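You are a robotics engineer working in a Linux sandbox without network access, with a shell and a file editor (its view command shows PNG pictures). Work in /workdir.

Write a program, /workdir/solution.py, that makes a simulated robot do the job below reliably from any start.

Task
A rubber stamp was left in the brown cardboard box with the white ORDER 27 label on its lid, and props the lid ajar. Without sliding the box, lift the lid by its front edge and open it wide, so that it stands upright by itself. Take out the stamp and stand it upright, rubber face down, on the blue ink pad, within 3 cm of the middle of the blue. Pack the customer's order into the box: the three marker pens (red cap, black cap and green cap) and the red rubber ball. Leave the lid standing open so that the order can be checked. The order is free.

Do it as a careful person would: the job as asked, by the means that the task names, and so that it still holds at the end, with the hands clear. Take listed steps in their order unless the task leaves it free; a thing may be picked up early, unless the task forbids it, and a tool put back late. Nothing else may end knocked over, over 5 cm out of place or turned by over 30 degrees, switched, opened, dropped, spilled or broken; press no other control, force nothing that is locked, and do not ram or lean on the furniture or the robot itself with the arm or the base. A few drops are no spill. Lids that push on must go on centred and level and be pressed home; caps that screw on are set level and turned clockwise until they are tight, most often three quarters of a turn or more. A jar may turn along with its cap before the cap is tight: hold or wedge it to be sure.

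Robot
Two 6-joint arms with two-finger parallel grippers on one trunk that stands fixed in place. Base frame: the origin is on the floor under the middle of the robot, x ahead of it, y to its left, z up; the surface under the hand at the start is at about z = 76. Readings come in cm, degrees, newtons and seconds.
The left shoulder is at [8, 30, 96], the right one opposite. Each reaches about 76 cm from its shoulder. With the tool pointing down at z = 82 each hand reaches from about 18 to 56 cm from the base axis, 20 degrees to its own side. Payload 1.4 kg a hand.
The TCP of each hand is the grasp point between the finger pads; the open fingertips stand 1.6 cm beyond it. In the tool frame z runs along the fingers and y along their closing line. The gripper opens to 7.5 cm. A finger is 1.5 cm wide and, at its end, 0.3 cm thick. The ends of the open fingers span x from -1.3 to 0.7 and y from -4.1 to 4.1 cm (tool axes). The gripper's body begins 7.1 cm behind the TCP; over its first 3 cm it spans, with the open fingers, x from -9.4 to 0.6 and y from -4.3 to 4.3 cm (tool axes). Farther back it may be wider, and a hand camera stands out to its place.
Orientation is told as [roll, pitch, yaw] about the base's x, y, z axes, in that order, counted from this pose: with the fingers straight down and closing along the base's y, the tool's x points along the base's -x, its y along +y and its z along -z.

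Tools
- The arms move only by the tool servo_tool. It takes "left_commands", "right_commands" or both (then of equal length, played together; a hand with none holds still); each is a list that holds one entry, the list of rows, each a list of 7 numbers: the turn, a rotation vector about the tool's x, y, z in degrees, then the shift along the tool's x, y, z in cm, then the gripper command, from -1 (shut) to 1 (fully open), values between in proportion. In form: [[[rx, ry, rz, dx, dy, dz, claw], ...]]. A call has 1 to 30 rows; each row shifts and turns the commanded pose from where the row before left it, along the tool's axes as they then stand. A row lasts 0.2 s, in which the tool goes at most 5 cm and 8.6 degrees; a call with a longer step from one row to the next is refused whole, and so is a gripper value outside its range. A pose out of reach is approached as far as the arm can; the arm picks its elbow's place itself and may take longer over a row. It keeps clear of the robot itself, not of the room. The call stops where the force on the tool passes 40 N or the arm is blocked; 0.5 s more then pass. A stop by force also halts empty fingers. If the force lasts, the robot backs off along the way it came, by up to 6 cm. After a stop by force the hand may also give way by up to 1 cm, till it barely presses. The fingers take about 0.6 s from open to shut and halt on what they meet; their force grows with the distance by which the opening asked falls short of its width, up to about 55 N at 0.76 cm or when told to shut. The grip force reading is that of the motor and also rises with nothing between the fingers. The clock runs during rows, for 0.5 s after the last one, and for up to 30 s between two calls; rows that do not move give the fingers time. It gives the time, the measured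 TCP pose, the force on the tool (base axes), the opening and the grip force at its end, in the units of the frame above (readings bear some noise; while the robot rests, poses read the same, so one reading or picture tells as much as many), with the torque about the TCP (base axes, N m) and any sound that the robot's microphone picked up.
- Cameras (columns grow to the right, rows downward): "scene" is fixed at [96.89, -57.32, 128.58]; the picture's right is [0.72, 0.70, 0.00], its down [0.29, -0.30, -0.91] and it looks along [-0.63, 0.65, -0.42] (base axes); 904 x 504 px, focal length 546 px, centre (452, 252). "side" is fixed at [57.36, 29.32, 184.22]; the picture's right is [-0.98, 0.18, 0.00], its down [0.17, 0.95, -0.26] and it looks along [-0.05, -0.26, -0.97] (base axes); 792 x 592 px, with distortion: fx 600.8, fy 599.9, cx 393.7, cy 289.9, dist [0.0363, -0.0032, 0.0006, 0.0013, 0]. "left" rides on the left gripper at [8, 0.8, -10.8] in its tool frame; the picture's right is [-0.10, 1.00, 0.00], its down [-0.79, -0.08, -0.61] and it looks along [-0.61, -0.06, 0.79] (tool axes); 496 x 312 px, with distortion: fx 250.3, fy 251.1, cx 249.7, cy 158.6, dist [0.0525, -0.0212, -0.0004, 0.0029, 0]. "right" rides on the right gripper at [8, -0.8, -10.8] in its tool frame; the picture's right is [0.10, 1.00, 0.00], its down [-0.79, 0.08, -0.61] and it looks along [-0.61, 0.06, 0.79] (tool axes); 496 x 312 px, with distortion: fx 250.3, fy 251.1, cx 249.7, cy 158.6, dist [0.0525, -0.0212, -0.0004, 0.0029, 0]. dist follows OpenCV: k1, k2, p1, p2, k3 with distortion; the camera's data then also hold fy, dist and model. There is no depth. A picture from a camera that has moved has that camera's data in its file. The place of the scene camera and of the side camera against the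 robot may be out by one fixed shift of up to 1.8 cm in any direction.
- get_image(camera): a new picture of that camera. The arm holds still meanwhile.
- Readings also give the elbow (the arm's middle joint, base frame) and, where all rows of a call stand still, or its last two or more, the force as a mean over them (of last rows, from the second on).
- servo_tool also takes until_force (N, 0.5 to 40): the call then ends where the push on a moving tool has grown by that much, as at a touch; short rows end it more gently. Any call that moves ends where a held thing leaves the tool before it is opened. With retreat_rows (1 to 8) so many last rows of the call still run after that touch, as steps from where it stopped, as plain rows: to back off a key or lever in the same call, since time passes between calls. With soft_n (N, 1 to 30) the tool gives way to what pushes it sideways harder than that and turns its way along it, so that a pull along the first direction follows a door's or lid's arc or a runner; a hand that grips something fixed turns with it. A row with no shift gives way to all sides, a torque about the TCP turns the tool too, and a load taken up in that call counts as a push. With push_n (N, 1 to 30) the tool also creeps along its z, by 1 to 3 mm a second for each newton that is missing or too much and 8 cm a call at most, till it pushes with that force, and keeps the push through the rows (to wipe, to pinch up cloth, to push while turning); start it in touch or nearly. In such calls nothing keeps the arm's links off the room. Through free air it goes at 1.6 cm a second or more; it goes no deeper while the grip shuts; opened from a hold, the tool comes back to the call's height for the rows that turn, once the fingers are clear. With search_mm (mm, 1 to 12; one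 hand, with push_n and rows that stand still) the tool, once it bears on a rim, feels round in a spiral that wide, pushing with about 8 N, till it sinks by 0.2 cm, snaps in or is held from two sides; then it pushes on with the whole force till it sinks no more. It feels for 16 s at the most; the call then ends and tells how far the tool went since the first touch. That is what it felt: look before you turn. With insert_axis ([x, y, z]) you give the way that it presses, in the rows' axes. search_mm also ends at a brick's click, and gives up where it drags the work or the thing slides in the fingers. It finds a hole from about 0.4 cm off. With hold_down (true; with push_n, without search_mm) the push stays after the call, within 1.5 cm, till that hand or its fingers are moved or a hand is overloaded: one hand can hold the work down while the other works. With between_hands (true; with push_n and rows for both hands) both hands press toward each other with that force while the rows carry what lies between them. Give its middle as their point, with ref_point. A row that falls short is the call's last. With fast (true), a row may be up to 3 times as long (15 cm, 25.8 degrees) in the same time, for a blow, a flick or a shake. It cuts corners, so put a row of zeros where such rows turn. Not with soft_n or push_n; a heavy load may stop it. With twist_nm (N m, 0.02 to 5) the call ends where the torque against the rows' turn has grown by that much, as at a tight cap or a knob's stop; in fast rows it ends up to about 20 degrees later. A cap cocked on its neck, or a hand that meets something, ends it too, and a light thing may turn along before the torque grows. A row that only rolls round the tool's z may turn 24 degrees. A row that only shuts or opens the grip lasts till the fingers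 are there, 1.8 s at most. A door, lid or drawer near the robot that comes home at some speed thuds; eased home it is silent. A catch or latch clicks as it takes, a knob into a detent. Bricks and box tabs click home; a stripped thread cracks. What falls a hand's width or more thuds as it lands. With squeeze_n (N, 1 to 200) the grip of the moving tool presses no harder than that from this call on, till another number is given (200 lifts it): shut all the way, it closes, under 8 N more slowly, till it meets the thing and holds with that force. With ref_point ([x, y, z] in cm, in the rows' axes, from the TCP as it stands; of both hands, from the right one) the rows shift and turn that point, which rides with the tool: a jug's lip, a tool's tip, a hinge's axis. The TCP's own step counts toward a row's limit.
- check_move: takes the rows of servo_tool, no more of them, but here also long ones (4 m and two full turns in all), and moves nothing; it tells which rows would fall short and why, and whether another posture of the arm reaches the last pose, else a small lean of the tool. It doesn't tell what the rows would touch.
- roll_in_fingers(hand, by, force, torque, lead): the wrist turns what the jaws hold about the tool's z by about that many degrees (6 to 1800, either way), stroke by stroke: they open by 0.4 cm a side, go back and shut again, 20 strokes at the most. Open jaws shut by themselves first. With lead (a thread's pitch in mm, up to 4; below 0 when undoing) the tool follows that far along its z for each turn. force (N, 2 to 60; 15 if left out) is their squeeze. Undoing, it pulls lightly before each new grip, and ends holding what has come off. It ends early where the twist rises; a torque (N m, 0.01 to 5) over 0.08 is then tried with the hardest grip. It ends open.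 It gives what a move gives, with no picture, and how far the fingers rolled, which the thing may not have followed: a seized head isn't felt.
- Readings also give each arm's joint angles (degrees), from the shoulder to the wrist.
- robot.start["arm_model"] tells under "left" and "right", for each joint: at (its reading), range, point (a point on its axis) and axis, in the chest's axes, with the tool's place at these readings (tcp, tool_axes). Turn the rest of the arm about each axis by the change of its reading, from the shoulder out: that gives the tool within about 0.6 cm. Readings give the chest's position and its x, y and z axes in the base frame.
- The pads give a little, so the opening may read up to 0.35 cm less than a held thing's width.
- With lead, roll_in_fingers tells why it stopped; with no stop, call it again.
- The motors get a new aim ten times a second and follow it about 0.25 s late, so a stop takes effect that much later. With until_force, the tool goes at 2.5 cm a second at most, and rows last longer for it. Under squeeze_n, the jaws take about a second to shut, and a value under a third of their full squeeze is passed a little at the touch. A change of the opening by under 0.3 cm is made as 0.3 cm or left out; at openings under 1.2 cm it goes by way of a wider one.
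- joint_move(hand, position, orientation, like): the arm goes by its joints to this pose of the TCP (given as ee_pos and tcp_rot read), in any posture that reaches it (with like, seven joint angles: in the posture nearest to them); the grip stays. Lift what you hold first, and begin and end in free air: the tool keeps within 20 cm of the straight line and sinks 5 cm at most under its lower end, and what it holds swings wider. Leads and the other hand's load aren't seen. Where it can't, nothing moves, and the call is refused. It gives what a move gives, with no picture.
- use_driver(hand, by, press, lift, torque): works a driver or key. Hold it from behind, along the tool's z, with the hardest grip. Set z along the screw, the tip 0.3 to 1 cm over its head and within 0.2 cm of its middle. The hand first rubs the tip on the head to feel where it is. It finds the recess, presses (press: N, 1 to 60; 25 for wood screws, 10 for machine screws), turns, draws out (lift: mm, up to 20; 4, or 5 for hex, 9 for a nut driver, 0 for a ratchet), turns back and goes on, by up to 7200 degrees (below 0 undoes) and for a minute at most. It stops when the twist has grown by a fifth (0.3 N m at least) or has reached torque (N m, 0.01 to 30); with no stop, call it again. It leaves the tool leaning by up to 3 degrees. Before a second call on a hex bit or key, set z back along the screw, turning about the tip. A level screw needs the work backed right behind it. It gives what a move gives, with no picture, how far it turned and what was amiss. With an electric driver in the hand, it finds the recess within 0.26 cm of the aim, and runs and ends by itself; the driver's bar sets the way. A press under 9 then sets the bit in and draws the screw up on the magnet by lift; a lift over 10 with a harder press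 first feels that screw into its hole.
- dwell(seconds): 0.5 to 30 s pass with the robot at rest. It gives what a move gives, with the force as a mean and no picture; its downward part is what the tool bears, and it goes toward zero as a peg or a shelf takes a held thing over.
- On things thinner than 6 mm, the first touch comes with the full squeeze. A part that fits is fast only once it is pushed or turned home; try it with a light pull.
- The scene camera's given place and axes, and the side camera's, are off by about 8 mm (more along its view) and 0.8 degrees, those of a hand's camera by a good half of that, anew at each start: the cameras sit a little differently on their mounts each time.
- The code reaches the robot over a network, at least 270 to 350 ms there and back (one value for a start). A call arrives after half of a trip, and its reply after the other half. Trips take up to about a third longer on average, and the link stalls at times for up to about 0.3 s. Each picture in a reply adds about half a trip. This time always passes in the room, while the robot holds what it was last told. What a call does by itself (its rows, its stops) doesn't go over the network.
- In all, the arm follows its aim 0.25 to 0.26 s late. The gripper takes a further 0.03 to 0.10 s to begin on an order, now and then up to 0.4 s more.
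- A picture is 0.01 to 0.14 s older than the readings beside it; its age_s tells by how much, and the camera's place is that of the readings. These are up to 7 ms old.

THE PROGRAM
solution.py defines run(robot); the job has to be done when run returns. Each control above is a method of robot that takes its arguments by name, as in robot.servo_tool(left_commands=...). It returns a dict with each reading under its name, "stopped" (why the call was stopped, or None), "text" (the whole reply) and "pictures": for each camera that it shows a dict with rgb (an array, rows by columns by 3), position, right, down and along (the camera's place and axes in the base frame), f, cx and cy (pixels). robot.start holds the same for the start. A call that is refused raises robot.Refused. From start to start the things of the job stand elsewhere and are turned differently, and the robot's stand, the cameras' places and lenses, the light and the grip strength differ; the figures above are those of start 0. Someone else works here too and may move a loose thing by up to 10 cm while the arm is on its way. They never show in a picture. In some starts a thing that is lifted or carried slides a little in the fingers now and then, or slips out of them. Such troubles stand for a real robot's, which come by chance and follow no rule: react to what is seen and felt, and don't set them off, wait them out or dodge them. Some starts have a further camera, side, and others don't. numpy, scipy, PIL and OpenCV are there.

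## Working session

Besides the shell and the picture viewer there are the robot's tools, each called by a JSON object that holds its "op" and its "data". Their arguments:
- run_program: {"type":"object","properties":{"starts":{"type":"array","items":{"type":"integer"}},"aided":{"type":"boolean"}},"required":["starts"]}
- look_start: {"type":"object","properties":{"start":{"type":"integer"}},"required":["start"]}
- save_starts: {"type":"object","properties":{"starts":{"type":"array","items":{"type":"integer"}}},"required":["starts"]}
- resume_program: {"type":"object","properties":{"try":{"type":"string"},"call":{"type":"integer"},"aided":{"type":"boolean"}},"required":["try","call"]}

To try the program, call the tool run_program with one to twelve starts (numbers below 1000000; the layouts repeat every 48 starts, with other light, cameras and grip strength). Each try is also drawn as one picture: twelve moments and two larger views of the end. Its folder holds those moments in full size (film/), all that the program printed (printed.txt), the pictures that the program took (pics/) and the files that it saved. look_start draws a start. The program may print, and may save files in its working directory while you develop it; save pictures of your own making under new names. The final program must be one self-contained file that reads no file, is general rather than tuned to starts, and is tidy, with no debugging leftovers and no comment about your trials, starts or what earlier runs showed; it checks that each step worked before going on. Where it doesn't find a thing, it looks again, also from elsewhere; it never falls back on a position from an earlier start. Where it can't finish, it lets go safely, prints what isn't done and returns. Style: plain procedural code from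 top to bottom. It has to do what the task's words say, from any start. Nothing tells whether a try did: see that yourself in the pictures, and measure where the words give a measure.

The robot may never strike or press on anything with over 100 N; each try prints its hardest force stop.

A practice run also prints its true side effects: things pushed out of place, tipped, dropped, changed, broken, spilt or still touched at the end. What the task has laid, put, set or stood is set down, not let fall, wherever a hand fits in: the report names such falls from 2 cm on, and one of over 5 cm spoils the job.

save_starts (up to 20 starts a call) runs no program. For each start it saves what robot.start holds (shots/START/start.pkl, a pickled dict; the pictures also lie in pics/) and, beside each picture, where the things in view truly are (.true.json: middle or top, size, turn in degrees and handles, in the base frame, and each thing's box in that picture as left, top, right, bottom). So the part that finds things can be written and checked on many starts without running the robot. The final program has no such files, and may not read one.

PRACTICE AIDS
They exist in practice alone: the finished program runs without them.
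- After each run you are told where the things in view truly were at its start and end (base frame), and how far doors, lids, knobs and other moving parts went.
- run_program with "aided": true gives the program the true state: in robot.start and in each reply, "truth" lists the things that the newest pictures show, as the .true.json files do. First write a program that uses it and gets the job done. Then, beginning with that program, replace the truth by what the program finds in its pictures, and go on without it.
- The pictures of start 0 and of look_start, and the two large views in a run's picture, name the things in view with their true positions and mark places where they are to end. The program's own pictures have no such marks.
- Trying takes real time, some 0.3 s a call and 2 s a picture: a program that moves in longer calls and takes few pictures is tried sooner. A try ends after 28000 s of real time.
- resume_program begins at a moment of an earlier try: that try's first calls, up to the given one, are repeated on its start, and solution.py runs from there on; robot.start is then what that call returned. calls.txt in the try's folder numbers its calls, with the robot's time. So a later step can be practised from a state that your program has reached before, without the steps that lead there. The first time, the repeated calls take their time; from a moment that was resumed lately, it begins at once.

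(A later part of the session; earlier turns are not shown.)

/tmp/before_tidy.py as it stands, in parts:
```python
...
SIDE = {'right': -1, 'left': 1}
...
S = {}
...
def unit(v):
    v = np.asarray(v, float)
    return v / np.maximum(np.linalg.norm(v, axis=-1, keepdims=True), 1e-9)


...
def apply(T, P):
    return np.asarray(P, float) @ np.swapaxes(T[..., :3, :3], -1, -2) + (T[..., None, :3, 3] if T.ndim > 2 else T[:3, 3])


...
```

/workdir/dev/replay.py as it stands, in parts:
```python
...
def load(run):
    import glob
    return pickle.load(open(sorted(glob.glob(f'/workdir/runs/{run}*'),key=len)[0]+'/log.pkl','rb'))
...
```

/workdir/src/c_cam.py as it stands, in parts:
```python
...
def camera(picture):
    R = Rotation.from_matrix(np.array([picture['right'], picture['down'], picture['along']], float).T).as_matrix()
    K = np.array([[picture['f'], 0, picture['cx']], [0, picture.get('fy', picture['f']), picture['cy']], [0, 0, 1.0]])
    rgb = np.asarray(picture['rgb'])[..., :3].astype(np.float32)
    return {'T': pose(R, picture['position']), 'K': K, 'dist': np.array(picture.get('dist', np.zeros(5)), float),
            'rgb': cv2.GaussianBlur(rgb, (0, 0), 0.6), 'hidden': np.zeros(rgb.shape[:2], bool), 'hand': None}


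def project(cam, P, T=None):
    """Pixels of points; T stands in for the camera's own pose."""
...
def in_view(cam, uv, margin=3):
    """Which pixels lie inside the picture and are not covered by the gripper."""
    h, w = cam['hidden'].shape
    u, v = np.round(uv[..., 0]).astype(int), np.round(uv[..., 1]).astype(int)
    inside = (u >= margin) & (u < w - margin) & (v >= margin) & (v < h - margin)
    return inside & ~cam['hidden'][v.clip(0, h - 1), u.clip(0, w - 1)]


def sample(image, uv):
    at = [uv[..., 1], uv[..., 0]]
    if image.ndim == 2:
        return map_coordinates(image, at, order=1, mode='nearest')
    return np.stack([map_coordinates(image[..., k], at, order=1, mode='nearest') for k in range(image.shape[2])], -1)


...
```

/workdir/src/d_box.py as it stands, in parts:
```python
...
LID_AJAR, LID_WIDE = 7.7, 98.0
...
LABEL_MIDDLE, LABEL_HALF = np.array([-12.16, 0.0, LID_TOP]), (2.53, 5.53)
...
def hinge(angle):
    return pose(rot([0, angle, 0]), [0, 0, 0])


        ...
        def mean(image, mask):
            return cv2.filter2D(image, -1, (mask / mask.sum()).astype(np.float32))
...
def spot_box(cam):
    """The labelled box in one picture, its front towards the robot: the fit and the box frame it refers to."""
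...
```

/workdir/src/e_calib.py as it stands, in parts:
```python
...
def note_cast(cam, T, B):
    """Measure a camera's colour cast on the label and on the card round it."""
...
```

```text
truly, at the end (base frame, cm): box lid middle [77.0, -10.0, 87.9], turned to 93.1 degrees (shut 0.0, open 98.0); rubber stamp middle [48.5, 36.7, 81.3], turned -149.0 degrees; ink pad top [48.3, 37.4, 77.4], turned -173.0 degrees; marker pen middle [60.5, -14.6, 77.1], turned 0.0 degrees; order box tray top [60.0, -10.0, 76.2], turned 0.0 degrees; marker pen middle [60.1, -10.9, 77.1], turned -179.0 degrees; marker pen middle [60.4, -8.0, 77.1], turned 1.0 degrees; rubber ball middle [55.7, -4.2, 78.4], turned -73.0 degrees; ink pad middle [48.7, 33.8, 76.8], turned -173.0 degrees; box lid middle [46.9, -64.4, 93.6], turned to -0.0 degrees (shut 0.0, open 98.0); box lid middle [47.1, -65.3, 100.1], turned to -0.0 degrees (shut 0.0, open 98.0); box lid middle [47.0, -65.3, 87.2], turned to -0.0 degrees (shut 0.0, open 98.0); box lid middle [46.6, -63.4, 112.9], turned to -0.0 degrees (shut 0.0, open 98.0); box lid middle [46.8, -65.8, 106.5], turned to -0.0 degrees (shut 0.0, open 98.0); order box middle [59.9, -10.0, 78.9], turned 0.0 degrees; box lid middle [47.2, -64.6, 80.8], turned to -0.0 degrees (shut 0.0, open 98.0)
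truly, parts that move: box lid turns from 0 (shut) to 98 (open) degrees: 7.7 at the start, 7.7 to 93.3 on the way, 93.1 at the end; lid right flap turns from 73 (shut) to 0 (open) degrees: 0 at the start, 0 to 0 on the way, 0 at the end; lid right flap turns from 73 (shut) to 0 (open) degrees: 0 at the start, 0 to 0 on the way, 0 at the end; lid right back tab turns from 88 (shut) to 0 (open) degrees: 0 at the start, 0 to 0 on the way, 0 at the end; lid right back tab turns from 88 (shut) to 0 (open) degrees: 0 at the start, 0 to 0 on the way, 0 at the end; lid right corner tab turns from 85 (shut) to 0 (open) degrees: 0 at the start, 0 to 0 on the way, 0 at the end; lid right corner tab turns from 85 (shut) to 0 (open) degrees: 0 at the start, 0 to 0 on the way, 0 at the end; box lid turns from 0 (shut) to 98 (open) degrees: -0 at the start, -0 to -0 on the way, -0 at the end
The lid stands open, the stamp is on the pad and the order is packed.

start 185: the program ran to its end; ended at 575 s after 216 calls; force stops 0; side effects: none; picture: runs/035_start185/film.png
truly, at the start (base frame, cm): box lid middle [55.3, -10.0, 82.3], turned to 7.7 degrees (shut 0.0, open 98.0); ink pad top [50.4, 44.7, 77.4], turned 152.0 degrees; marker pen middle [37.0, 12.0, 76.9], turned 0.0 degrees; marker pen middle [47.0, 14.0, 76.9], turned -115.0 degrees; marker pen middle [41.0, -30.0, 76.9], turned 0.0 degrees; rubber ball middle [37.9, 23.5, 78.2], turned 63.0 degrees; ink pad middle [48.7, 41.5, 76.8], turned 152.0 degrees; lid right flap middle [57.8, 25.9, 76.1], turned to 0.0 degrees (shut 73.0, open 0.0); lid right flap middle [58.3, 25.4, 76.3], turned to 0.0 degrees (shut 73.0, open 0.0); lid right back tab middle [58.4, 40.2, 76.3], turned to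 0.0 degrees (shut 88.0, open 0.0); lid right back tab middle [58.1, 40.7, 76.1], turned to 0.0 degrees (shut 88.0, open 0.0); order box middle [54.9, -10.0, 78.9], turned 0.0 degrees; lid right corner tab middle [57.7, 12.3, 76.1], turned to 0.0 degrees (shut 85.0, open 0.0); lid right corner tab middle [58.3, 11.8, 76.3], turned to 0.0 degrees (shut 85.0, open 0.0); tray right flap middle [59.0, 56.0, 76.3], turned to -0.0 degrees (shut 90.0, open 0.0); box lid middle [41.9, -64.4, 93.6], turned to -0.0 degrees (shut 0.0, open 98.0)
truly, at the end (base frame, cm): box lid middle [72.2, -10.0, 87.8], turned to 94.3 degrees (shut 0.0, open 98.0); rubber stamp middle [51.0, 44.8, 81.3], turned -26.0 degrees; ink pad top [50.4, 44.7, 77.4], turned 152.0 degrees; marker pen middle [53.3, -15.1, 77.1], turned 1.0 degrees; order box tray top [55.0, -10.0, 76.2], turned 0.0 degrees; marker pen middle [53.3, -11.0, 77.1], turned 179.0 degrees; marker pen middle [53.9, -8.0, 77.1], turned 4.0 degrees; rubber ball middle [51.7, -4.0, 78.4], turned 98.0 degrees; ink pad middle [48.7, 41.5, 76.8], turned 152.0 degrees; box lid middle [41.9, -64.4, 93.6], turned to -0.0 degrees (shut 0.0, open 98.0); box lid middle [42.1, -65.3, 100.1], turned to -0.0 degrees (shut 0.0, open 98.0); box lid middle [42.0, -65.3, 87.2], turned to -0.0 degrees (shut 0.0, open 98.0); box lid middle [41.8, -65.8, 106.5], turned to -0.0 degrees (shut 0.0, open 98.0); box lid middle [41.6, -63.4, 112.9], turned to -0.0 degrees (shut 0.0, open 98.0); order box middle [55.0, -10.0, 78.9], turned 0.0 degrees; lid right back tab middle [58.1, 40.7, 76.1], turned to 0.0 degrees (shut 88.0, open 0.0)
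truly, parts that move: box lid turns from 0 (shut) to 98 (open) degrees: 7.7 at the start, 7.7 to 7.7 on the way, 7.7 at the end; lid right flap turns from 73 (shut) to 0 (open) degrees: 0 at the start, 0 to 0 on the way, 0 at the end; lid right flap turns from 73 (shut) to 0 (open) degrees: 0 at the start, 0 to 0 on the way, 0 at the end; lid right back tab turns from 88 (shut) to 0 (open) degrees: 0 at the start, 0 to 0 on the way, 0 at the end; lid right back tab turns from 88 (shut) to 0 (open) degrees: 0 at the start, 0 to 0 on the way, 0 at the end; lid right corner tab turns from 85 (shut) to 0 (open) degrees: 0 at the start, 0 to 0 on the way, 0 at the end; lid right corner tab turns from 85 (shut) to 0 (open) degrees: 0 at the start, 0 to 0 on the way, 0 at the end; tray right flap turns from 90 (shut) to 0 (open) degrees: -0 at the start, -0 to -0 on the way, -0 at the end
The lid stands open, the stamp is on the pad and the order is packed.

start 186: the program ran to its end; ended at 586 s after 214 calls; force stops 0; side effects: none; picture: runs/035_start186/film.png
truly, at the start (base frame, cm): box lid middle [60.3, -15.0, 82.3], turned to 7.7 degrees (shut 0.0, open 98.0); ink pad top [52.4, 33.0, 77.4], turned 90.0 degrees; marker pen middle [42.0, 7.0, 76.9], turned 0.0 degrees; marker pen middle [52.0, 9.0, 76.9], turned -115.0 degrees; marker pen middle [46.0, -35.0, 76.9], turned 0.0 degrees; rubber ball middle [36.6, 16.9, 78.2], turned -76.0 degrees; ink pad middle [48.8, 33.0, 76.8], turned 90.0 degrees; order box middle [59.9, -15.0, 78.9], turned 0.0 degrees; lid right back tab middle [63.1, 35.7, 76.1], turned to 0.0 degrees (shut 88.0, open 0.0); lid right back tab middle [63.4, 35.2, 76.3], turned to 0.0 degrees (shut 88.0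, open 0.0); lid right flap middle [62.8, 20.9, 76.1], turned to 0.0 degrees (shut 73.0, open 0.0); lid right flap middle [63.3, 20.4, 76.3], turned to 0.0 degrees (shut 73.0, open 0.0); tray right flap middle [64.0, 51.0, 76.3], turned to -0.0 degrees (shut 90.0, open 0.0); lid right corner tab middle [62.7, 7.3, 76.1], turned to 0.0 degrees (shut 85.0, open 0.0); tray right flap middle [63.8, 51.5, 76.1], turned to 0.0 degrees (shut 90.0, open 0.0); lid right corner tab middle [63.3, 6.8, 76.3], turned to 0.0 degrees (shut 85.0, open 0.0)
truly, at the end (base frame, cm): box lid middle [77.7, -15.0, 87.6], turned to 96.5 degrees (shut 0.0, open 98.0); rubber stamp middle [52.7, 32.9, 81.3], turned -75.0 degrees; ink pad top [52.4, 33.0, 77.4], turned 90.0 degrees; marker pen middle [57.7, -19.9, 77.1], turned 0.0 degrees; marker pen middle [59.2, -15.9, 77.1], turned 177.0 degrees; marker pen middle [58.3, -12.9, 77.1], turned -2.0 degrees; rubber ball middle [56.4, -8.3, 78.4], turned -95.0 degrees; ink pad middle [48.8, 33.0, 76.8], turned 90.0 degrees; order box middle [60.0, -15.0, 78.9], turned 0.0 degrees; box lid middle [46.9, -69.4, 93.6], turned to -0.0 degrees (shut 0.0, open 98.0); box lid middle [47.1, -70.3, 100.1], turned to -0.0 degrees (shut 0.0, open 98.0); takeaway box middle [46.6, -69.4, 91.8], turned 177.0 degrees; takeaway box middle [46.7, -70.3, 98.2], turned 176.0 degrees; box lid middle [46.6, -68.4, 112.9], turned to -0.0 degrees (shut 0.0, open 98.0); box lid middle [47.0, -70.3, 87.2], turned to -0.0 degrees (shut 0.0, open 98.0); box lid middle [46.8, -70.8, 106.5], turned to -0.0 degrees (shut 0.0, open 98.0)
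truly, parts that move: box lid turns from 0 (shut) to 98 (open) degrees: 7.7 at the start, 7.7 to 97.3 on the way, 96.5 at the end; lid right back tab turns from 88 (shut) to 0 (open) degrees: 0 at the start, 0 to 0 on the way, 0 at the end; lid right back tab turns from 88 (shut) to 0 (open) degrees: 0 at the start, 0 to 0 on the way, 0 at the end; lid right flap turns from 73 (shut) to 0 (open) degrees: 0 at the start, 0 to 0 on the way, 0 at the end; lid right flap turns from 73 (shut) to 0 (open) degrees: 0 at the start, 0 to 0 on the way, 0 at the end; tray right flap turns from 90 (shut) to 0 (open) degrees: -0 at the start, -0 to -0 on the way, -0 at the end; lid right corner tab turns from 85 (shut) to 0 (open) degrees: 0 at the start, 0 to 0 on the way, 0 at the end; tray right flap turns from 90 (shut) to 0 (open) degrees: 0 at the start, 0 to 0 on the way, 0 at the end
The lid stands open, the stamp is on the pad and the order is packed.

start 187: the program ran to its end; ended at 598 s after 220 calls; force stops 0; side effects: none; picture: runs/035_start187/film.png
truly, at the start (base frame, cm): box lid middle [60.3, -5.0, 82.3], turned to 7.7 degrees (shut 0.0, open 98.0); ink pad top [47.1, 43.6, 77.4], turned -155.0 degrees; marker pen middle [42.0, 17.0, 76.9], turned 0.0 degrees; marker pen middle [52.0, 19.0, 76.9], turned -115.0 degrees; marker pen middle [46.0, -25.0, 76.9], turned 0.0 degrees; rubber ball middle [36.0, 35.1, 78.2], turned -23.0 degrees; ink pad middle [48.6, 40.3, 76.8], turned -155.0 degrees; lid right flap middle [62.8, 30.9, 76.1], turned to 0.0 degrees (shut 73.0, open 0.0); lid right flap middle [63.3, 30.4, 76.3], turned to 0.0 degrees (shut 73.0, open 0.0); lid right corner tab middle [62.7, 17.3, 76.1], turned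 to 0.0 degrees (shut 85.0, open 0.0); lid right corner tab middle [63.3, 16.8, 76.3], turned to 0.0 degrees (shut 85.0, open 0.0); box lid middle [46.9, -59.4, 93.6], turned to -0.0 degrees (shut 0.0, open 98.0); box lid middle [47.0, -60.3, 87.2], turned to -0.0 degrees (shut 0.0, open 98.0); lid right back tab middle [63.4, 45.2, 76.3], turned to 0.0 degrees (shut 88.0, open 0.0); lid right back tab middle [63.1, 45.7, 76.1], turned to 0.0 degrees (shut 88.0, open 0.0); box lid middle [47.2, -59.6, 80.8], turned to -0.0 degrees (shut 0.0, open 98.0)
truly, at the end (base frame, cm): box lid middle [77.3, -5.0, 87.7], turned to 95.1 degrees (shut 0.0, open 98.0); rubber stamp middle [46.8, 43.8, 81.3], turned 10.0 degrees; ink pad top [47.1, 43.6, 77.4], turned -155.0 degrees; marker pen middle [59.2, -9.7, 77.1], turned -1.0 degrees; order box tray top [60.0, -5.0, 76.2], turned 0.0 degrees; marker pen middle [58.2, -2.7, 77.1], turned -180.0 degrees; marker pen middle [59.5, -6.2, 77.1], turned -1.0 degrees; rubber ball middle [58.5, 1.6, 78.4], turned -95.0 degrees; ink pad middle [48.6, 40.3, 76.8], turned -155.0 degrees; box lid middle [46.9, -59.4, 93.6], turned to -0.0 degrees (shut 0.0, open 98.0); box lid middle [47.1, -60.3, 100.1], turned to -0.0 degrees (shut 0.0, open 98.0); takeaway box middle [46.6, -59.4, 91.8], turned 177.0 degrees; takeaway box middle [46.7, -60.3, 98.2], turned 176.0 degrees; takeaway box middle [46.3, -58.4, 111.1], turned 176.0 degrees; box lid middle [47.0, -60.3, 87.2], turned to -0.0 degrees (shut 0.0, open 98.0); box lid middle [46.8, -60.8, 106.5], turned to -0.0 degrees (shut 0.0, open 98.0)
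truly, parts that move: box lid turns from 0 (shut) to 98 (open) degrees: 7.7 at the start, 7.7 to 95.2 on the way, 95.1 at the end; lid right flap turns from 73 (shut) to 0 (open) degrees: 0 at the start, 0 to 0 on the way, 0 at the end; lid right flap turns from 73 (shut) to 0 (open) degrees: 0 at the start, 0 to 0 on the way, 0 at the end; lid right corner tab turns from 85 (shut) to 0 (open) degrees: 0 at the start, 0 to 0 on the way, 0 at the end; lid right corner tab turns from 85 (shut) to 0 (open) degrees: 0 at the start, 0 to 0 on the way, 0 at the end; box lid turns from 0 (shut) to 98 (open) degrees: -0 at the start, -0 to -0 on the way, -0 at the end; box lid turns from 0 (shut) to 98 (open) degrees: -0 at the start, -0 to -0 on the way, -0 at the end; lid right back tab turns from 88 (shut) to 0 (open) degrees: 0 at the start, 0 to 0 on the way, 0 at the end
The lid stands open, the stamp is on the pad and the order is packed.

start 188: the program ran to its end; ended at 589 s after 215 calls; force stops 0; side effects: none; picture: runs/035_start188/film.png
truly, at the start (base frame, cm): box lid middle [60.3, -5.0, 82.3], turned to 7.7 degrees (shut 0.0, open 98.0); ink pad top [47.9, 40.3, 77.4], turned 11.0 degrees; marker pen middle [42.0, 17.0, 76.9], turned 0.0 degrees; marker pen middle [52.0, 19.0, 76.9], turned -115.0 degrees; marker pen middle [46.0, -25.0, 76.9], turned 0.0 degrees; rubber ball middle [51.7, 30.1, 78.2], turned 84.0 degrees; ink pad middle [47.2, 43.9, 76.8], turned 11.0 degrees; lid right flap middle [62.8, 30.9, 76.1], turned to 0.0 degrees (shut 73.0, open 0.0); lid right flap middle [63.3, 30.4, 76.3], turned to 0.0 degrees (shut 73.0, open 0.0); lid right corner tab middle [62.7, 17.3, 76.1], turned to 0.0 degrees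 (shut 85.0, open 0.0); lid right corner tab middle [63.3, 16.8, 76.3], turned to 0.0 degrees (shut 85.0, open 0.0); lid right back tab middle [63.4, 45.2, 76.3], turned to 0.0 degrees (shut 88.0, open 0.0); lid right back tab middle [63.1, 45.7, 76.1], turned to 0.0 degrees (shut 88.0, open 0.0); box lid middle [46.9, -59.4, 93.6], turned to -0.0 degrees (shut 0.0, open 98.0); box lid middle [47.0, -60.3, 87.2], turned to -0.0 degrees (shut 0.0, open 98.0); box lid middle [47.2, -59.6, 80.8], turned to -0.0 degrees (shut 0.0, open 98.0)
truly, at the end (base frame, cm): box lid middle [77.4, -5.0, 87.7], turned to 95.2 degrees (shut 0.0, open 98.0); rubber stamp middle [48.0, 40.5, 81.3], turned 0.0 degrees; ink pad top [47.9, 40.3, 77.4], turned 11.0 degrees; marker pen middle [56.8, -6.4, 77.1], turned -3.0 degrees; order box tray top [60.0, -5.0, 76.2], turned 0.0 degrees; marker pen middle [57.6, -2.6, 77.1], turned -178.0 degrees; marker pen middle [57.6, -10.0, 77.1], turned -1.0 degrees; rubber ball middle [57.8, 1.7, 78.4], turned 14.0 degrees; ink pad middle [47.2, 43.9, 76.8], turned 11.0 degrees; box lid middle [46.9, -59.4, 93.6], turned to -0.0 degrees (shut 0.0, open 98.0); box lid middle [47.1, -60.3, 100.1], turned to -0.0 degrees (shut 0.0, open 98.0); takeaway box middle [46.6, -59.4, 91.8], turned 177.0 degrees; takeaway box middle [46.7, -60.3, 98.2], turned 176.0 degrees; takeaway box middle [46.3, -58.4, 111.1], turned 176.0 degrees; box lid middle [47.0, -60.3, 87.2], turned to -0.0 degrees (shut 0.0, open 98.0); box lid middle [46.8, -60.8, 106.5], turned to -0.0 degrees (shut 0.0, open 98.0)
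truly, parts that move: box lid turns from 0 (shut) to 98 (open) degrees: 7.7 at the start, 7.7 to 95.6 on the way, 95.2 at the end; lid right flap turns from 73 (shut) to 0 (open) degrees: 0 at the start, 0 to 0 on the way, 0 at the end; lid right flap turns from 73 (shut) to 0 (open) degrees: 0 at the start, 0 to 0 on the way, 0 at the end; lid right corner tab turns from 85 (shut) to 0 (open) degrees: 0 at the start, 0 to 0 on the way, 0 at the end; lid right corner tab turns from 85 (shut) to 0 (open) degrees: 0 at the start, 0 to 0 on the way, 0 at the end; lid right back tab turns from 88 (shut) to 0 (open) degrees: 0 at the start, 0 to 0 on the way, 0 at the end; lid right back tab turns from 88 (shut) to 0 (open) degrees: 0 at the start, 0 to 0 on the way, 0 at the end; box lid turns from 0 (shut) to 98 (open) degrees: -0 at the start, -0 to -0 on the way, -0 at the end
The lid stands open, the stamp is on the pad and the order is packed.

start 189: the program ran to its end; ended at 659 s after 238 calls; force stops 0; side effects: none; picture: runs/035_start189/film.png
truly, at the start (base frame, cm): box lid middle [65.3, -5.0, 82.3], turned to 7.7 degrees (shut 0.0, open 98.0); ink pad top [43.8, 40.6, 77.4], turned -148.0 degrees; marker pen middle [47.0, 17.0, 76.9], turned 0.0 degrees; marker pen middle [57.0, 19.0, 76.9], turned -115.0 degrees; marker pen middle [51.0, -25.0, 76.9], turned 0.0 degrees; rubber ball middle [42.0, 24.0, 78.2], turned 47.0 degrees; ink pad middle [45.7, 37.5, 76.8], turned -148.0 degrees; lid right flap middle [67.8, 30.9, 76.1], turned to 0.0 degrees (shut 73.0, open 0.0); lid right flap middle [68.3, 30.4, 76.3], turned to 0.0 degrees (shut 73.0, open 0.0); box lid middle [51.9, -59.4, 93.6], turned to -0.0 degrees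 (shut 0.0, open 98.0); takeaway box middle [51.6, -59.4, 91.8], turned 177.0 degrees; box lid middle [52.0, -60.3, 87.2], turned to -0.0 degrees (shut 0.0, open 98.0); lid right corner tab middle [67.7, 17.3, 76.1], turned to 0.0 degrees (shut 85.0, open 0.0); box lid middle [52.2, -59.6, 80.8], turned to -0.0 degrees (shut 0.0, open 98.0); lid right corner tab middle [68.3, 16.8, 76.3], turned to 0.0 degrees (shut 85.0, open 0.0); takeaway box middle [51.7, -60.3, 85.3], turned 178.0 degrees
truly, at the end (base frame, cm): box lid middle [81.9, -4.9, 87.9], turned to 92.7 degrees (shut 0.0, open 98.0); rubber stamp middle [43.6, 40.3, 81.3], turned -136.0 degrees; ink pad top [43.8, 40.6, 77.4], turned -148.0 degrees; marker pen middle [64.4, -6.3, 77.1], turned 1.0 degrees; order box tray top [65.0, -5.2, 76.2], turned 1.0 degrees; marker pen middle [62.3, -2.8, 77.1], turned 176.0 degrees; marker pen middle [63.7, -9.9, 77.1], turned 2.0 degrees; rubber ball middle [63.1, 1.3, 78.4], turned 56.0 degrees; ink pad middle [45.7, 37.5, 76.8], turned -148.0 degrees; box lid middle [51.9, -59.4, 93.6], turned to -0.0 degrees (shut 0.0, open 98.0); box lid middle [52.1, -60.3, 100.1], turned to -0.0 degrees (shut 0.0, open 98.0); takeaway box middle [51.6, -59.4, 91.8], turned 177.0 degrees; takeaway box middle [51.7, -60.3, 98.2], turned 176.0 degrees; box lid middle [52.0, -60.3, 87.2], turned to -0.0 degrees (shut 0.0, open 98.0); takeaway box middle [51.3, -58.4, 111.1], turned 176.0 degrees; box lid middle [51.8, -60.8, 106.5], turned to -0.0 degrees (shut 0.0, open 98.0)
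truly, parts that move: box lid turns from 0 (shut) to 98 (open) degrees: 7.7 at the start, 7.7 to 7.7 on the way, 7.7 at the end; lid right flap turns from 73 (shut) to 0 (open) degrees: 0 at the start, 0 to 0 on the way, 0 at the end; lid right flap turns from 73 (shut) to 0 (open) degrees: 0 at the start, 0 to 0 on the way, 0 at the end; box lid turns from 0 (shut) to 98 (open) degrees: -0 at the start, -0 to -0 on the way, -0 at the end; box lid turns from 0 (shut) to 98 (open) degrees: -0 at the start, -0 to -0 on the way, -0 at the end; lid right corner tab turns from 85 (shut) to 0 (open) degrees: 0 at the start, 0 to 0 on the way, 0 at the end; box lid turns from 0 (shut) to 98 (open) degrees: -0 at the start, -0 to -0 on the way, -0 at the end; lid right corner tab turns from 85 (shut) to 0 (open) degrees: 0 at the start, 0 to 0 on the way, 0 at the end
The lid stands open, the stamp is on the pad and the order is packed.
```

```bash
cd /workdir; cat dev/pics.py; ls runs/035_start179/pics | head -70 | tr '\n' ' '; ls runs/035_start179/pics | wc -l; grep -n -A12 "^COLOURS" solution.py; grep -n -B1 -A3 "^CONTRASTS" solution.py
```

```text
import sys,cv2,glob,numpy as np
run=sys.argv[1]; ims=[]
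for n in sys.argv[2].split(','):
    f=glob.glob(f'/workdir/runs/{run}/pics/{int(n):03d}_*.png')[0]
    im=cv2.imread(f); im=cv2.resize(im,(496,312)); cv2.putText(im,f.split('/')[-1][:-4],(4,16),0,0.55,(0,255,255),2); ims.append(im)
c=int(sys.argv[3]) if len(sys.argv)>3 else 3
while len(ims)%c: ims.append(ims[0]*0)
cv2.imwrite('/workdir/dev/m.png',np.vstack([np.hstack(ims[i:i+c]) for i in range(0,len(ims),c)]))
000_left.json 000_left.png 000_right.json 000_right.png 000_scene.json 000_scene.png 000_side.json 000_side.png 001_scene.json 001_scene.png 002_side.json 002_side.png 008_left.json 008_left.png 010_left.json 010_left.png 013_left.json 013_left.png 015_left.json 015_left.png 018_left.json 018_left.png 020_left.json 020_left.png 025_right.json 025_right.png 028_right.json 028_right.png 030_right.json 030_right.png 033_right.json 033_right.png 035_right.json 035_right.png 038_right.json 038_right.png 041_scene.json 041_scene.png 042_side.json 042_side.png 045_side.json 045_side.png 046_scene.json 046_scene.png 050_right.json 050_right.png 052_right.json 052_right.png 057_right.json 057_right.png 069_right.json 069_right.png 070_scene.json 070_scene.png 071_side.json 071_side.png 075_left.json 075_left.png 079_right.json 079_right.png 081_right.json 081_right.png 085_left.json 085_left.png 088_left.json 088_left.png 090_left.json 090_left.png 095_left.json 095_left.png 830
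864:COLOURS = {'white': ((-0.1, -0.12, -0.13, 4.2), (0.1, 0.1, 0.16, 9)),
865-           'red': ((0.33, -0.25, 0.3, 0), (9, 0.2, 9, 9)),
866-           'green': ((-9, -9, -0.4, 0), (-0.14, -0.12, 0.3, 9)),
867-           'black': ((-0.09, -0.11, -0.13, 0), (0.12, 0.12, 0.16, 4.85)),
868-           'ball': ((0.2, -9, 0.45, 0), (9, 0.25, 9, 9)),
869-           'blue': ((-9, 0.2, -9, 0), (-0.1, 9, -0.42, 9)),
870-           'wood': ((0.16, -0.8, 0.41, 0), (0.6, -0.21, 1.3, 9)),
871-           'card': ((0.02, -0.45, 0.15, 0), (0.35, -0.1, 0.7, 9))}
872-
873-# How a colour stands out from the ground: two sets of weights for the log colours, and the most that any other
874-# edge counts.
875-CONTRASTS = {'white': (0, 0, 4, -5, 0, 5, -1), 'red': (3, -3, 0) * 2 + (-1,), 'green': (-3, 6, -3) * 2 + (-1,),
876-             'black': (0,) * 6 + (1,), 'ball': (4, -2, -2, 0, -0.8, -0.8, -1), 'blue': (-3.5, 0, 3.5) * 2 + (-1,),
874-# edge counts.
875:CONTRASTS = {'white': (0, 0, 4, -5, 0, 5, -1), 'red': (3, -3, 0) * 2 + (-1,), 'green': (-3, 6, -3) * 2 + (-1,),
876-             'black': (0,) * 6 + (1,), 'ball': (4, -2, -2, 0, -0.8, -0.8, -1), 'blue': (-3.5, 0, 3.5) * 2 + (-1,),
877-             'wood': (5, 0, -5) * 2 + (0.7,), 'card': (0,) * 6 + (1,)}
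878-
```

```bash
cd /workdir; ls runs/035_start179/pics | grep png | sed -n 36,100p | tr '\n' ' '; python3 dev/pics.py 035_start179 45,46,8,10,13,15 3
```

```text
099_left.png 1000_left.png 1004_side.png 1006_left.png 1008_left.png 100_side.png 1011_right.png 1013_right.png 1014_scene.png 1015_side.png 1016_side.png 1019_left.png 1021_left.png 1024_right.png 1026_right.png 1027_scene.png 1028_side.png 1029_side.png 1032_left.png 1034_left.png 1036_left.png 1038_left.png 1040_left.png 1043_right.png 1045_right.png 1046_scene.png 1047_side.png 115_left.png 117_left.png 121_right.png 124_right.png 127_right.png 133_right.png 135_right.png 136_side.png 147_right.png 151_left.png 154_right.png 157_right.png 160_right.png 165_right.png 168_right.png 169_side.png 180_right.png 183_left.png 185_left.png 188_left.png 190_left.png 193_right.png 195_side.png 196_scene.png 198_right.png 202_left.png 204_left.png 207_right.png 211_left.png 213_left.png 215_left.png 217_left.png 221_right.png 223_side.png 224_scene.png 226_right.png 229_left.png 232_left.png 
```

View /workdir/dev/m.png

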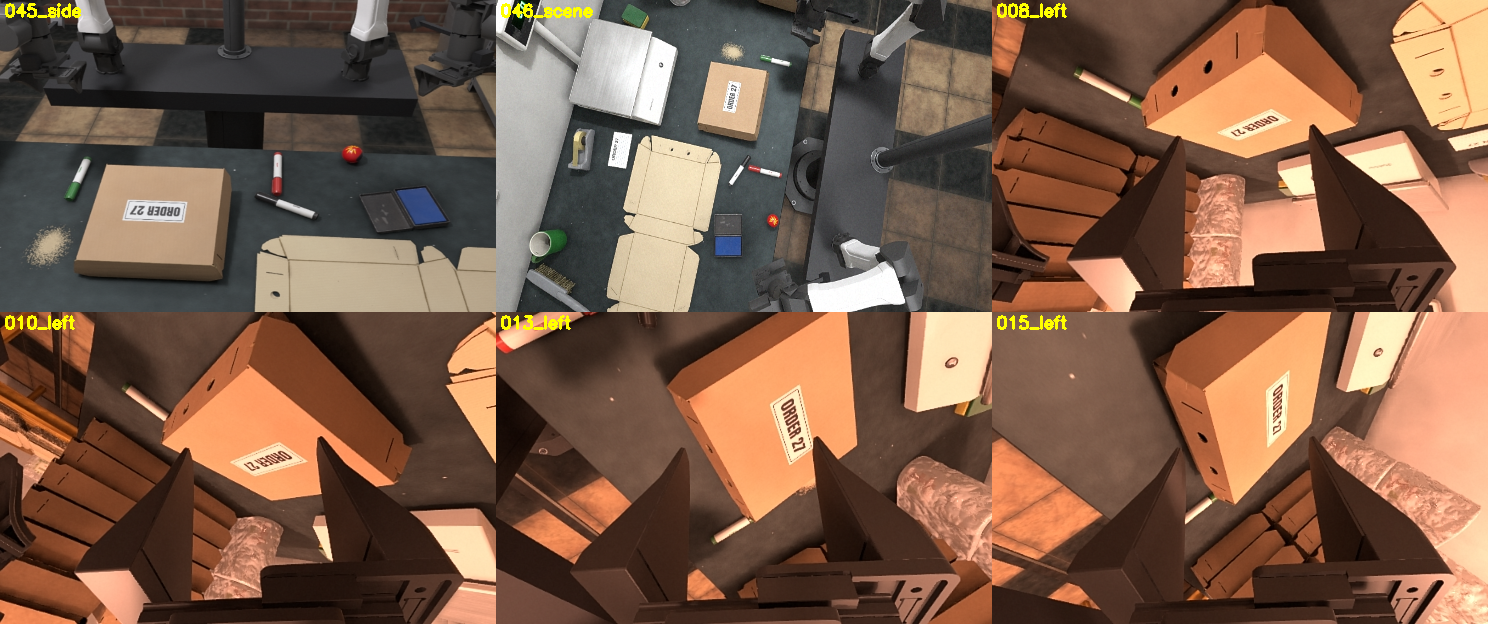

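```bash
cd /workdir; python3 dev/pics.py 035_start179 183,185,188,190,202,207 3; cat runs/035_start179/pics/183_left.json | head -c 700; echo; cat dev/lib.py | head -20; sed -n '/^def calibrate/,/^# ----.*thing/p' solution.py | sed -n 14,75p
```

```text
{"position": [34.05, 14.32, 109.07], "right": [-0.3941, 0.8843, -0.2504], "down": [0.6272, 0.4579, 0.6299], "along": [0.6717, 0.0913, -0.7352], "f": 250.3, "cx": 249.7, "cy": 158.6, "fy": 251.1, "dist": [0.0525, -0.0212, -0.0004, 0.0029, 0], "model": "radial", "age_s": 0.046}
import glob,pickle,json,time
for f in sorted(glob.glob('/workdir/src/*.py')): exec(compile(open(f).read(),f,'exec'))
def truth(s, cam=None):
    out={}
    for c in ([cam] if cam else ['side','scene','left','right']):
        try: j=json.load(open(f'/workdir/shots/{s}/pics/000_{c}.true.json'))
        except FileNotFoundError: continue
        for t in j['things']: out[(t['name'],tuple(t.get('centre',t.get('top'))))]=t
    return list(out.values())
def box_truth(th):
    t=[t for t in th if t['name']=='box lid' and t['now']>3][0]
    return pose(rot([0,0,np.degrees(np.arctan2(-t['axis'][0],t['axis'][1]))]),t['pivot'])
def start(s): return pickle.load(open(f'/workdir/shots/{s}/start.pkl','rb'))
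np.set_printoptions(suppress=True,precision=2,linewidth=160)
def dbg(*a): print(*a)
for _h in SIDE: S[_h]={'base':np.zeros(3),'offset':np.zeros(6)}
class Fake:
    """kinematic stand-in"""
    class Refused(Exception): pass
    def __init__(s,d): s.start=d
        novelty = np.min([np.linalg.norm((q - t) * scale, axis=1) for t in taken], 0) if taken else -np.abs(q[:, 5]) / 5
        best = np.argmax(np.minimum(novelty, 55) + 150 * np.minimum(shown, 0.92) + 150 * np.minimum(steep, 0.45)
                         - np.abs(q - read_joints(hand)).max(1) / 12)
        taken.append(q[best])
        travel(hand, T[best])
        cam = look(hand)
        S[hand]['pictures'].append(cam['rgb'])
        fit = fit_box(cam, B, model, *((10, 4) if good == 0 else (4, 2)))
        if not box_fits(fit):
            fit, B = spot_box(cam)
        if fit:
            note_view(cam, fit, B)
            fit_mount(hand)
            misfit = adjust()
            if good >= 2 and misfit.max() > 6:
                del S['views'][misfit.argmax()]
                adjust()
            good = sum(kept['hand'] == hand for kept, _, _ in S['views'])
    if good < 3:
        raise Trouble('the %s hand camera does not make out the box' % hand)


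def find_box():
    """Find the box in the fixed cameras, failing that by looking round with the hand cameras."""
    def pictures():
        yield from map(look, list(S['fixed']))
        if not S['views']:
            park_both()
            yield from map(look, list(S['fixed']))
        for swing, hand in itertools.product((25, 0, -25), SIDE):
            if not S['views']:
                travel(hand, tool_at(hand, [-SIDE[hand] * swing, 0, 90, 60, 0, 0]))
                yield look(hand)
                park(hand)
    for cam in pictures():
        fit, B = spot_box(cam)
        if fit:
            S['box'] = B
            note_view(cam, fit, B)
            adjust()
    if not S['views']:
        raise Trouble('the box with the label is not to be seen')


# ---------------------------------------------------------------- finding things in pictures
```

View /workdir/dev/m.png

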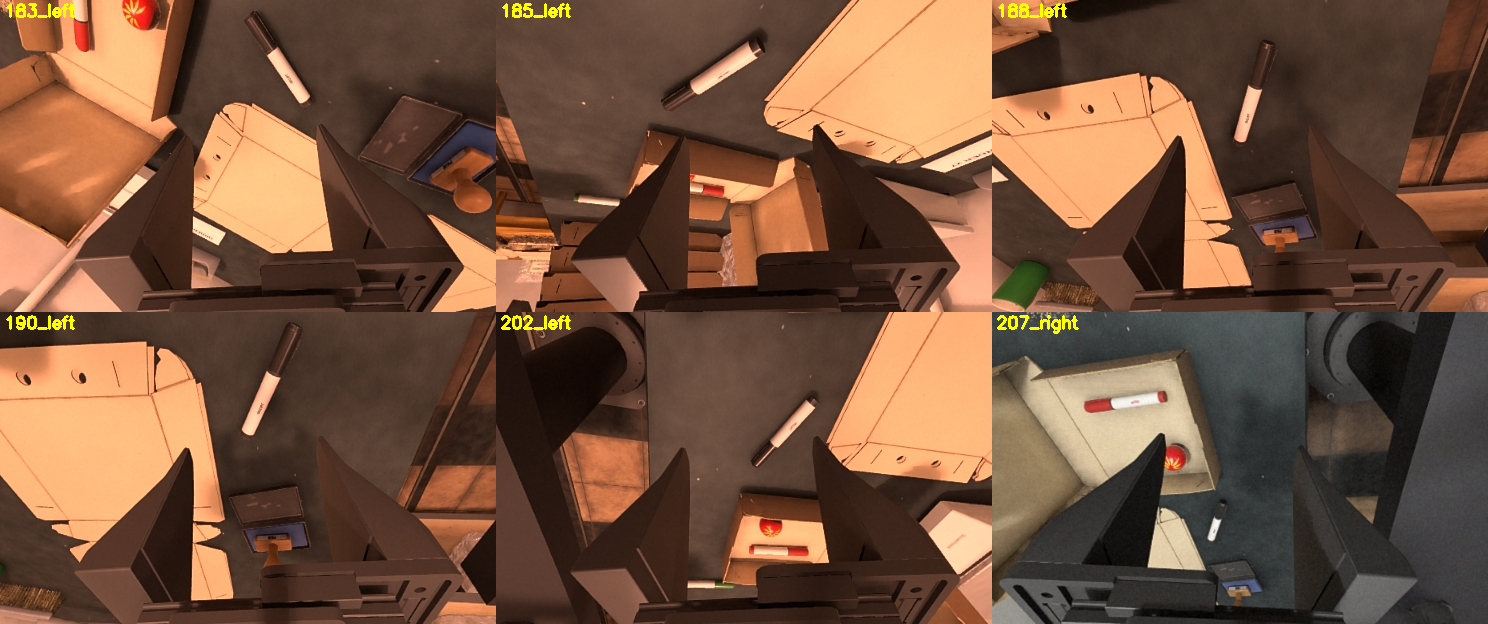

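```bash
cd /workdir; cat > dev/t36.py <<'E'
exec(open('/workdir/dev/lib.py').read())
from PIL import Image
def pic(run,n):
    f=glob.glob(f'/workdir/runs/{run}/pics/{n:03d}_*.png')[0]; d=json.load(open(f[:-4]+'.json')); d['rgb']=np.array(Image.open(f)); return f.split('_')[-1][:-4],d
run='035_start179'; S['casts']={}
for n in (8,10,13,15,18,20,25,28,30):
    name,d=pic(run,n); cam=camera(d); cam['name']=cam['hand']=name
    fit,B=spot_box(cam)
    if fit:
        note_cast(cam,fit['T'],B)
        grid = np.array(list(itertools.product(np.linspace(-1, 1, 12), np.linspace(-1, 1, 20), [0]))); o=[]
        for P, darkest in ((grid * [2.1, 5, 0], 60), (10 * grid[np.abs(grid[:, 0]) > 0.4], 0)):
            uv = project(cam, apply(B @ hinge(LID_AJAR), LABEL_MIDDLE + P), fit['T']); c=sample(cam['rgb'], uv)[in_view(cam, uv)]
            o.append(np.median(c[c[:,1]>=np.percentile(c[:,1],darkest)],0).round())
        print(n,name,S['casts'][name][-1],o)
gain=np.exp(-np.median(S['casts']['left'],0))
for n,pts in ((183,{'cap':(262,32),'barrel':(284,68),'bench':(330,50),'finger':(150,230)}),(190,{'cap':(287,36),'barrel':(268,82),'bench':(350,60)}),(185,{'cap':(183,96),'barrel':(212,78)})):
    rgb=camera(pic(run,n)[1])['rgb']
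    for k,(u,v) in pts.items():
        c=rgb[v-1:v+2,u-1:u+2].mean((0,1)); L=np.log(np.minimum(c*gain,255*gain.min())+12)
        print(n,k,c.round(),'R-G,B-G,R-B,G',np.array([L[0]-L[1],L[2]-L[1],L[0]-L[2],L[1]]))
E
OMP_NUM_THREADS=1 python3 dev/t36.py
```

```text
8 left [ 0.11  0.   -0.2 ] [array([254., 242., 197.], dtype=float32), array([255., 183., 118.], dtype=float32)]
10 left [ 0.18  0.   -0.2 ] [array([254., 230., 188.], dtype=float32), array([255., 163., 105.], dtype=float32)]
13 left [ 0.15  0.   -0.2 ] [array([254., 241., 197.], dtype=float32), array([255., 166., 107.], dtype=float32)]
15 left [ 0.1   0.   -0.19] [array([254., 249., 206.], dtype=float32), array([255., 180., 117.], dtype=float32)]
18 left [ 0.19  0.   -0.2 ] [array([254., 225., 184.], dtype=float32), array([255., 164., 106.], dtype=float32)]
20 left [ 0.1  0.  -0.2] [array([255., 250., 204.], dtype=float32), array([255., 179., 116.], dtype=float32)]
25 right [-0.    0.   -0.02] [array([229., 227., 223.], dtype=float32), array([220., 190., 150.], dtype=float32)]
28 right [ 0.01  0.   -0.01] [array([248., 248., 246.], dtype=float32), array([216., 179., 141.], dtype=float32)]
30 right [ 0.02  0.   -0.02] [array([252., 250., 246.], dtype=float32), array([221., 184., 145.], dtype=float32)]
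183 cap [79. 51. 39.] R-G,B-G,R-B,G [ 0.26 -0.05  0.31  4.14]
183 barrel [255. 212. 170.] R-G,B-G,R-B,G [ 0.05 -0.02  0.07  5.41]
183 bench [84. 61. 48.] R-G,B-G,R-B,G [ 0.17 -0.04  0.21  4.29]
183 finger [61. 35. 22.] R-G,B-G,R-B,G [ 0.34 -0.19  0.53  3.84]
190 cap [99. 66. 52.] R-G,B-G,R-B,G [ 0.24 -0.03  0.27  4.35]
190 barrel [253. 185. 147.] R-G,B-G,R-B,G [ 0.17 -0.03  0.2   5.28]
190 bench [74. 52. 41.] R-G,B-G,R-B,G [ 0.18 -0.03  0.21  4.17]
185 cap [78. 50. 40.] R-G,B-G,R-B,G [ 0.26 -0.03  0.29  4.13]
185 barrel [254. 197. 157.] R-G,B-G,R-B,G [ 0.12 -0.03  0.14  5.34]
```

```bash
cd /workdir; cat > dev/t37.py <<'E'
exec(open('/workdir/dev/lib.py').read())
import sys,os
from PIL import Image
runs=sorted(r for r in glob.glob('/workdir/runs/0[123]*_start*') if os.path.isdir(r+'/pics') and r.split('/')[-1]>='016')
by={}
for r in runs: by[r.split('start')[-1]]=r
runs=sorted(by.values())[int(sys.argv[1])::2]; out={}
for r in runs:
    fs=sorted(glob.glob(r+'/pics/*.png'),key=lambda f:int(f.split('/')[-1].split('_')[0])); cnt={}
    for f in [f for f in fs if 0<int(f.split('/')[-1].split('_')[0])<42]:
        name=f.split('_')[-1][:-4]
        if cnt.get(name,0)>=(3 if name in SIDE else 1): continue
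        d=json.load(open(f[:-4]+'.json')); d['rgb']=np.array(Image.open(f)); cam=camera(d); cam['hand']=name if name in SIDE else None
        try: fit,B=spot_box(cam)
        except Exception as e: continue
        if fit: cnt[name]=cnt.get(name,0)+1; out.setdefault((r.split('/')[-1],name),[]).append((f,fit['T'],B))
    pickle.dump(out,open(f'/workdir/dev/casts{sys.argv[1]}.pkl','wb'))
print(len(runs),len(out))
E
export OMP_NUM_THREADS=1 OPENBLAS_NUM_THREADS=1; time (timeout 560 python3 dev/t37.py 0 & timeout 560 python3 dev/t37.py 1; wait); ls -la dev/casts*.pkl
```

```text
-rw-r--r-- 1 agent agent 71070 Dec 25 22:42 dev/casts0.pkl
-rw-r--r-- 1 agent agent 78347 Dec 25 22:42 dev/casts1.pkl
real	9m20.010s
user	16m48.263s
sys	1m39.540s
```

```bash
cd /workdir; cat > dev/t38.py <<'E'
exec(open('/workdir/dev/lib.py').read())
from PIL import Image
D={}; [D.update(pickle.load(open(f'/workdir/dev/casts{k}.pkl','rb'))) for k in (0,1)]
def pic(f): d=json.load(open(f[:-4]+'.json')); d['rgb']=np.array(Image.open(f)); return d
for n in (8,10,13):
    f=f'/workdir/runs/035_start179/pics/{n:03d}_left.png'; cam=camera(pic(f)); cam['hand']='left'; fit,B=spot_box(cam); D.setdefault(('179','left'),[]).append((f,fit['T'],B))
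grid = np.array(list(itertools.product(np.linspace(-1, 1, 12), np.linspace(-1, 1, 20), [0])))
rows={}
for key,views in D.items():
    for f,T,B in views:
        cam=camera(pic(f)); H=B@hinge(LID_AJAR); o={}
        if key[1] in SIDE: cam['hidden'][150:]=True
        parts={'label':(apply(H,LABEL_MIDDLE+grid*[2.1,5,0]),None),'top':(apply(H,LABEL_MIDDLE+10*grid[np.abs(grid[:,0])>.4]),None),
               'front':(apply(H,np.c_[np.full(len(grid),-24.1),grid[:,1]*9,3.3+2*grid[:,0]]),H[:3,:3]@[-1,0,0.1]),
               'bench':(apply(B,np.c_[-28+2*grid[:,0],10*grid[:,1],0*grid[:,0]]),B[:3,:3]@[-1,0,0.5])}
        for k in (-1,1): parts['side%d'%k]=(apply(H,np.c_[-13+7*grid[:,1],k*(12.25-0.45*grid[:,0]),3.3+1.9*grid[:,0]]),H[:3,:3]@[0,k,0.24])
        for p,(P,N) in parts.items():
            if N is not None and unit(T[:3,3]-P.mean(0))@unit(N)<0.2: continue
            uv=project(cam,P,T); c=sample(cam['rgb'],uv)[in_view(cam,uv)]
            if len(c)>20: o[p]=c
        rows.setdefault(key,[]).append(o)
pickle.dump(rows,open('/workdir/dev/casts.pkl','wb')); print(len(rows))
E
OMP_NUM_THREADS=1 python3 dev/t38.py; cat > dev/t39.py <<'E'
import pickle,numpy as np
np.set_printoptions(suppress=True,precision=2,linewidth=200)
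rows=pickle.load(open('/workdir/dev/casts.pkl','rb'))
def ch(c): L=np.median(np.log(c+12),0); return (L-L[1])[[0,2]]
tab=[]
for key,views in rows.items():
    g=lambda p:[o[p] for o in views if p in o]
    lab=[c[c[:,1]>=np.percentile(c[:,1],60)] for c in g('label')]; top=g('top'); sk=g('front')+g('side1')+g('side-1')
    if not lab or not top: continue
    m=lambda cs: np.median([ch(c) for c in cs],0) if cs else np.full(2,np.nan)
    tab.append((key,m(lab),m(top),m(sk),m(g('bench')),np.median(np.vstack(lab),0),np.median(np.vstack(top),0)))
A=np.array([np.r_[t[1],t[2],t[3],t[4],t[5],t[6]] for t in tab]); ls=A[:,8:11].max(1)>250; ts=A[:,11:14].max(1)>250
print(len(A),'label clipped',ls.sum(),'card clipped',ts.sum())
ok=~ls&~ts
for n,i in (('top',2),('skirt',4),('bench',6)): d=A[ok,i:i+2]-A[ok,:2]; print(n,'- label',np.nanmean(d,0),np.nanstd(d,0))
print('cast range',np.percentile(A[ok,:2],[0,5,50,95,100],axis=0).T)
print('most clipped: label top skirt bench | raw label, raw top')
for k in np.argsort(-A[:,11:14].max(1)-np.abs(A[:,2]-.15)*100)[:12]: print(tab[k][0],A[k,:8],A[k,8:].round())
print('strongest casts')
for k in np.argsort(-np.abs(A[:,2:4]-[.15,-.2]).max(1))[:8]: print(tab[k][0],A[k,:8],A[k,8:].round())
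E
python3 dev/t39.py
```

```text
206
206 label clipped 90 card clipped 2
top - label [ 0.15 -0.2 ] [0.02 0.02]
skirt - label [ 0.18 -0.23] [0.02 0.03]
bench - label [-0.1   0.02] [0.02 0.02]
cast range [[-0.06 -0.03  0.    0.03  0.07]
 [-0.07 -0.05 -0.01  0.02  0.03]]
most clipped: label top skirt bench | raw label, raw top
('179', 'left') [ 0.05 -0.19  0.41 -0.4   0.57 -0.46  0.28 -0.19] [254. 239. 196. 255. 168. 108.]
('019_start87', 'scene') [ 0.   -0.    0.14 -0.23  0.21 -0.3    nan   nan] [255. 254. 254. 252. 218. 171.]
('019_start117', 'side') [ 0.    0.    0.18 -0.22   nan   nan -0.08 -0.  ] [254. 254. 254. 249. 206. 164.]
('018_start52', 'right') [ 0.01 -0.01  0.16 -0.23  0.22 -0.26 -0.06 -0.02] [254. 251. 245. 250. 209. 164.]
('021_start143', 'right') [ 0.   -0.02  0.19 -0.29  0.26 -0.32  0.   -0.07] [255. 254. 247. 247. 193. 141.]
('019_start74', 'left') [ 0.   -0.01  0.07 -0.21  0.15 -0.25 -0.12 -0.01] [255. 255. 252. 240. 211. 166.]
('020_start128', 'right') [ 0.   -0.01  0.18 -0.26  0.21 -0.29   nan   nan] [254. 254. 251. 244. 201. 152.]
('020_start124', 'left') [ 0.   -0.02  0.14 -0.24  0.23 -0.28 -0.05 -0.03] [254. 253. 248. 245. 201. 158.]
('019_start87', 'left') [ 0.01 -0.02  0.16 -0.24  0.2  -0.26 -0.08 -0.02] [254. 249. 244. 241. 203. 158.]
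('018_start52', 'side') [ 0.03 -0.02  0.18 -0.24  0.24 -0.28 -0.04 -0.02] [248. 241. 236. 237. 196. 152.]
('019_start51', 'scene') [-0.   -0.    0.17 -0.19  0.19 -0.22 -0.09  0.02] [253. 253. 253. 238. 199. 162.]
('020_start127', 'scene') [-0.    0.    0.1  -0.15  0.12 -0.18   nan   nan] [254. 254. 254. 234. 210. 180.]
strongest casts
('179', 'left') [ 0.05 -0.19  0.41 -0.4   0.57 -0.46  0.28 -0.19] [254. 239. 196. 255. 168. 108.]
('020_start113', 'side') [ 0.03 -0.07  0.23 -0.32  0.25 -0.35 -0.02 -0.09] [248. 241. 225. 205. 161. 113.]
('020_start113', 'right') [ 0.07 -0.07  0.25 -0.32  0.27 -0.34  0.   -0.1 ] [241. 223. 206. 201. 153. 107.]
('022_start28', 'left') [-0.06  0.03  0.05 -0.13  0.08 -0.16 -0.2   0.09] [208. 222. 230. 160. 151. 132.]
('020_start113', 'scene') [ 0.03 -0.06  0.21 -0.3   0.26 -0.35   nan   nan] [246. 238. 224. 201. 160. 116.]
('019_start115', 'left') [-0.08  0.01  0.06 -0.11  0.08 -0.14 -0.2   0.1 ] [233. 251. 253. 194. 184. 163.]
('020_start130', 'side') [-0.01 -0.07  0.14 -0.29  0.16 -0.31 -0.12 -0.07] [219. 222. 206. 172. 149. 108.]
('020_start128', 'scene') [ 0.05 -0.04  0.24 -0.28  0.29 -0.35   nan   nan] [253. 241. 230. 228. 176. 129.]
```

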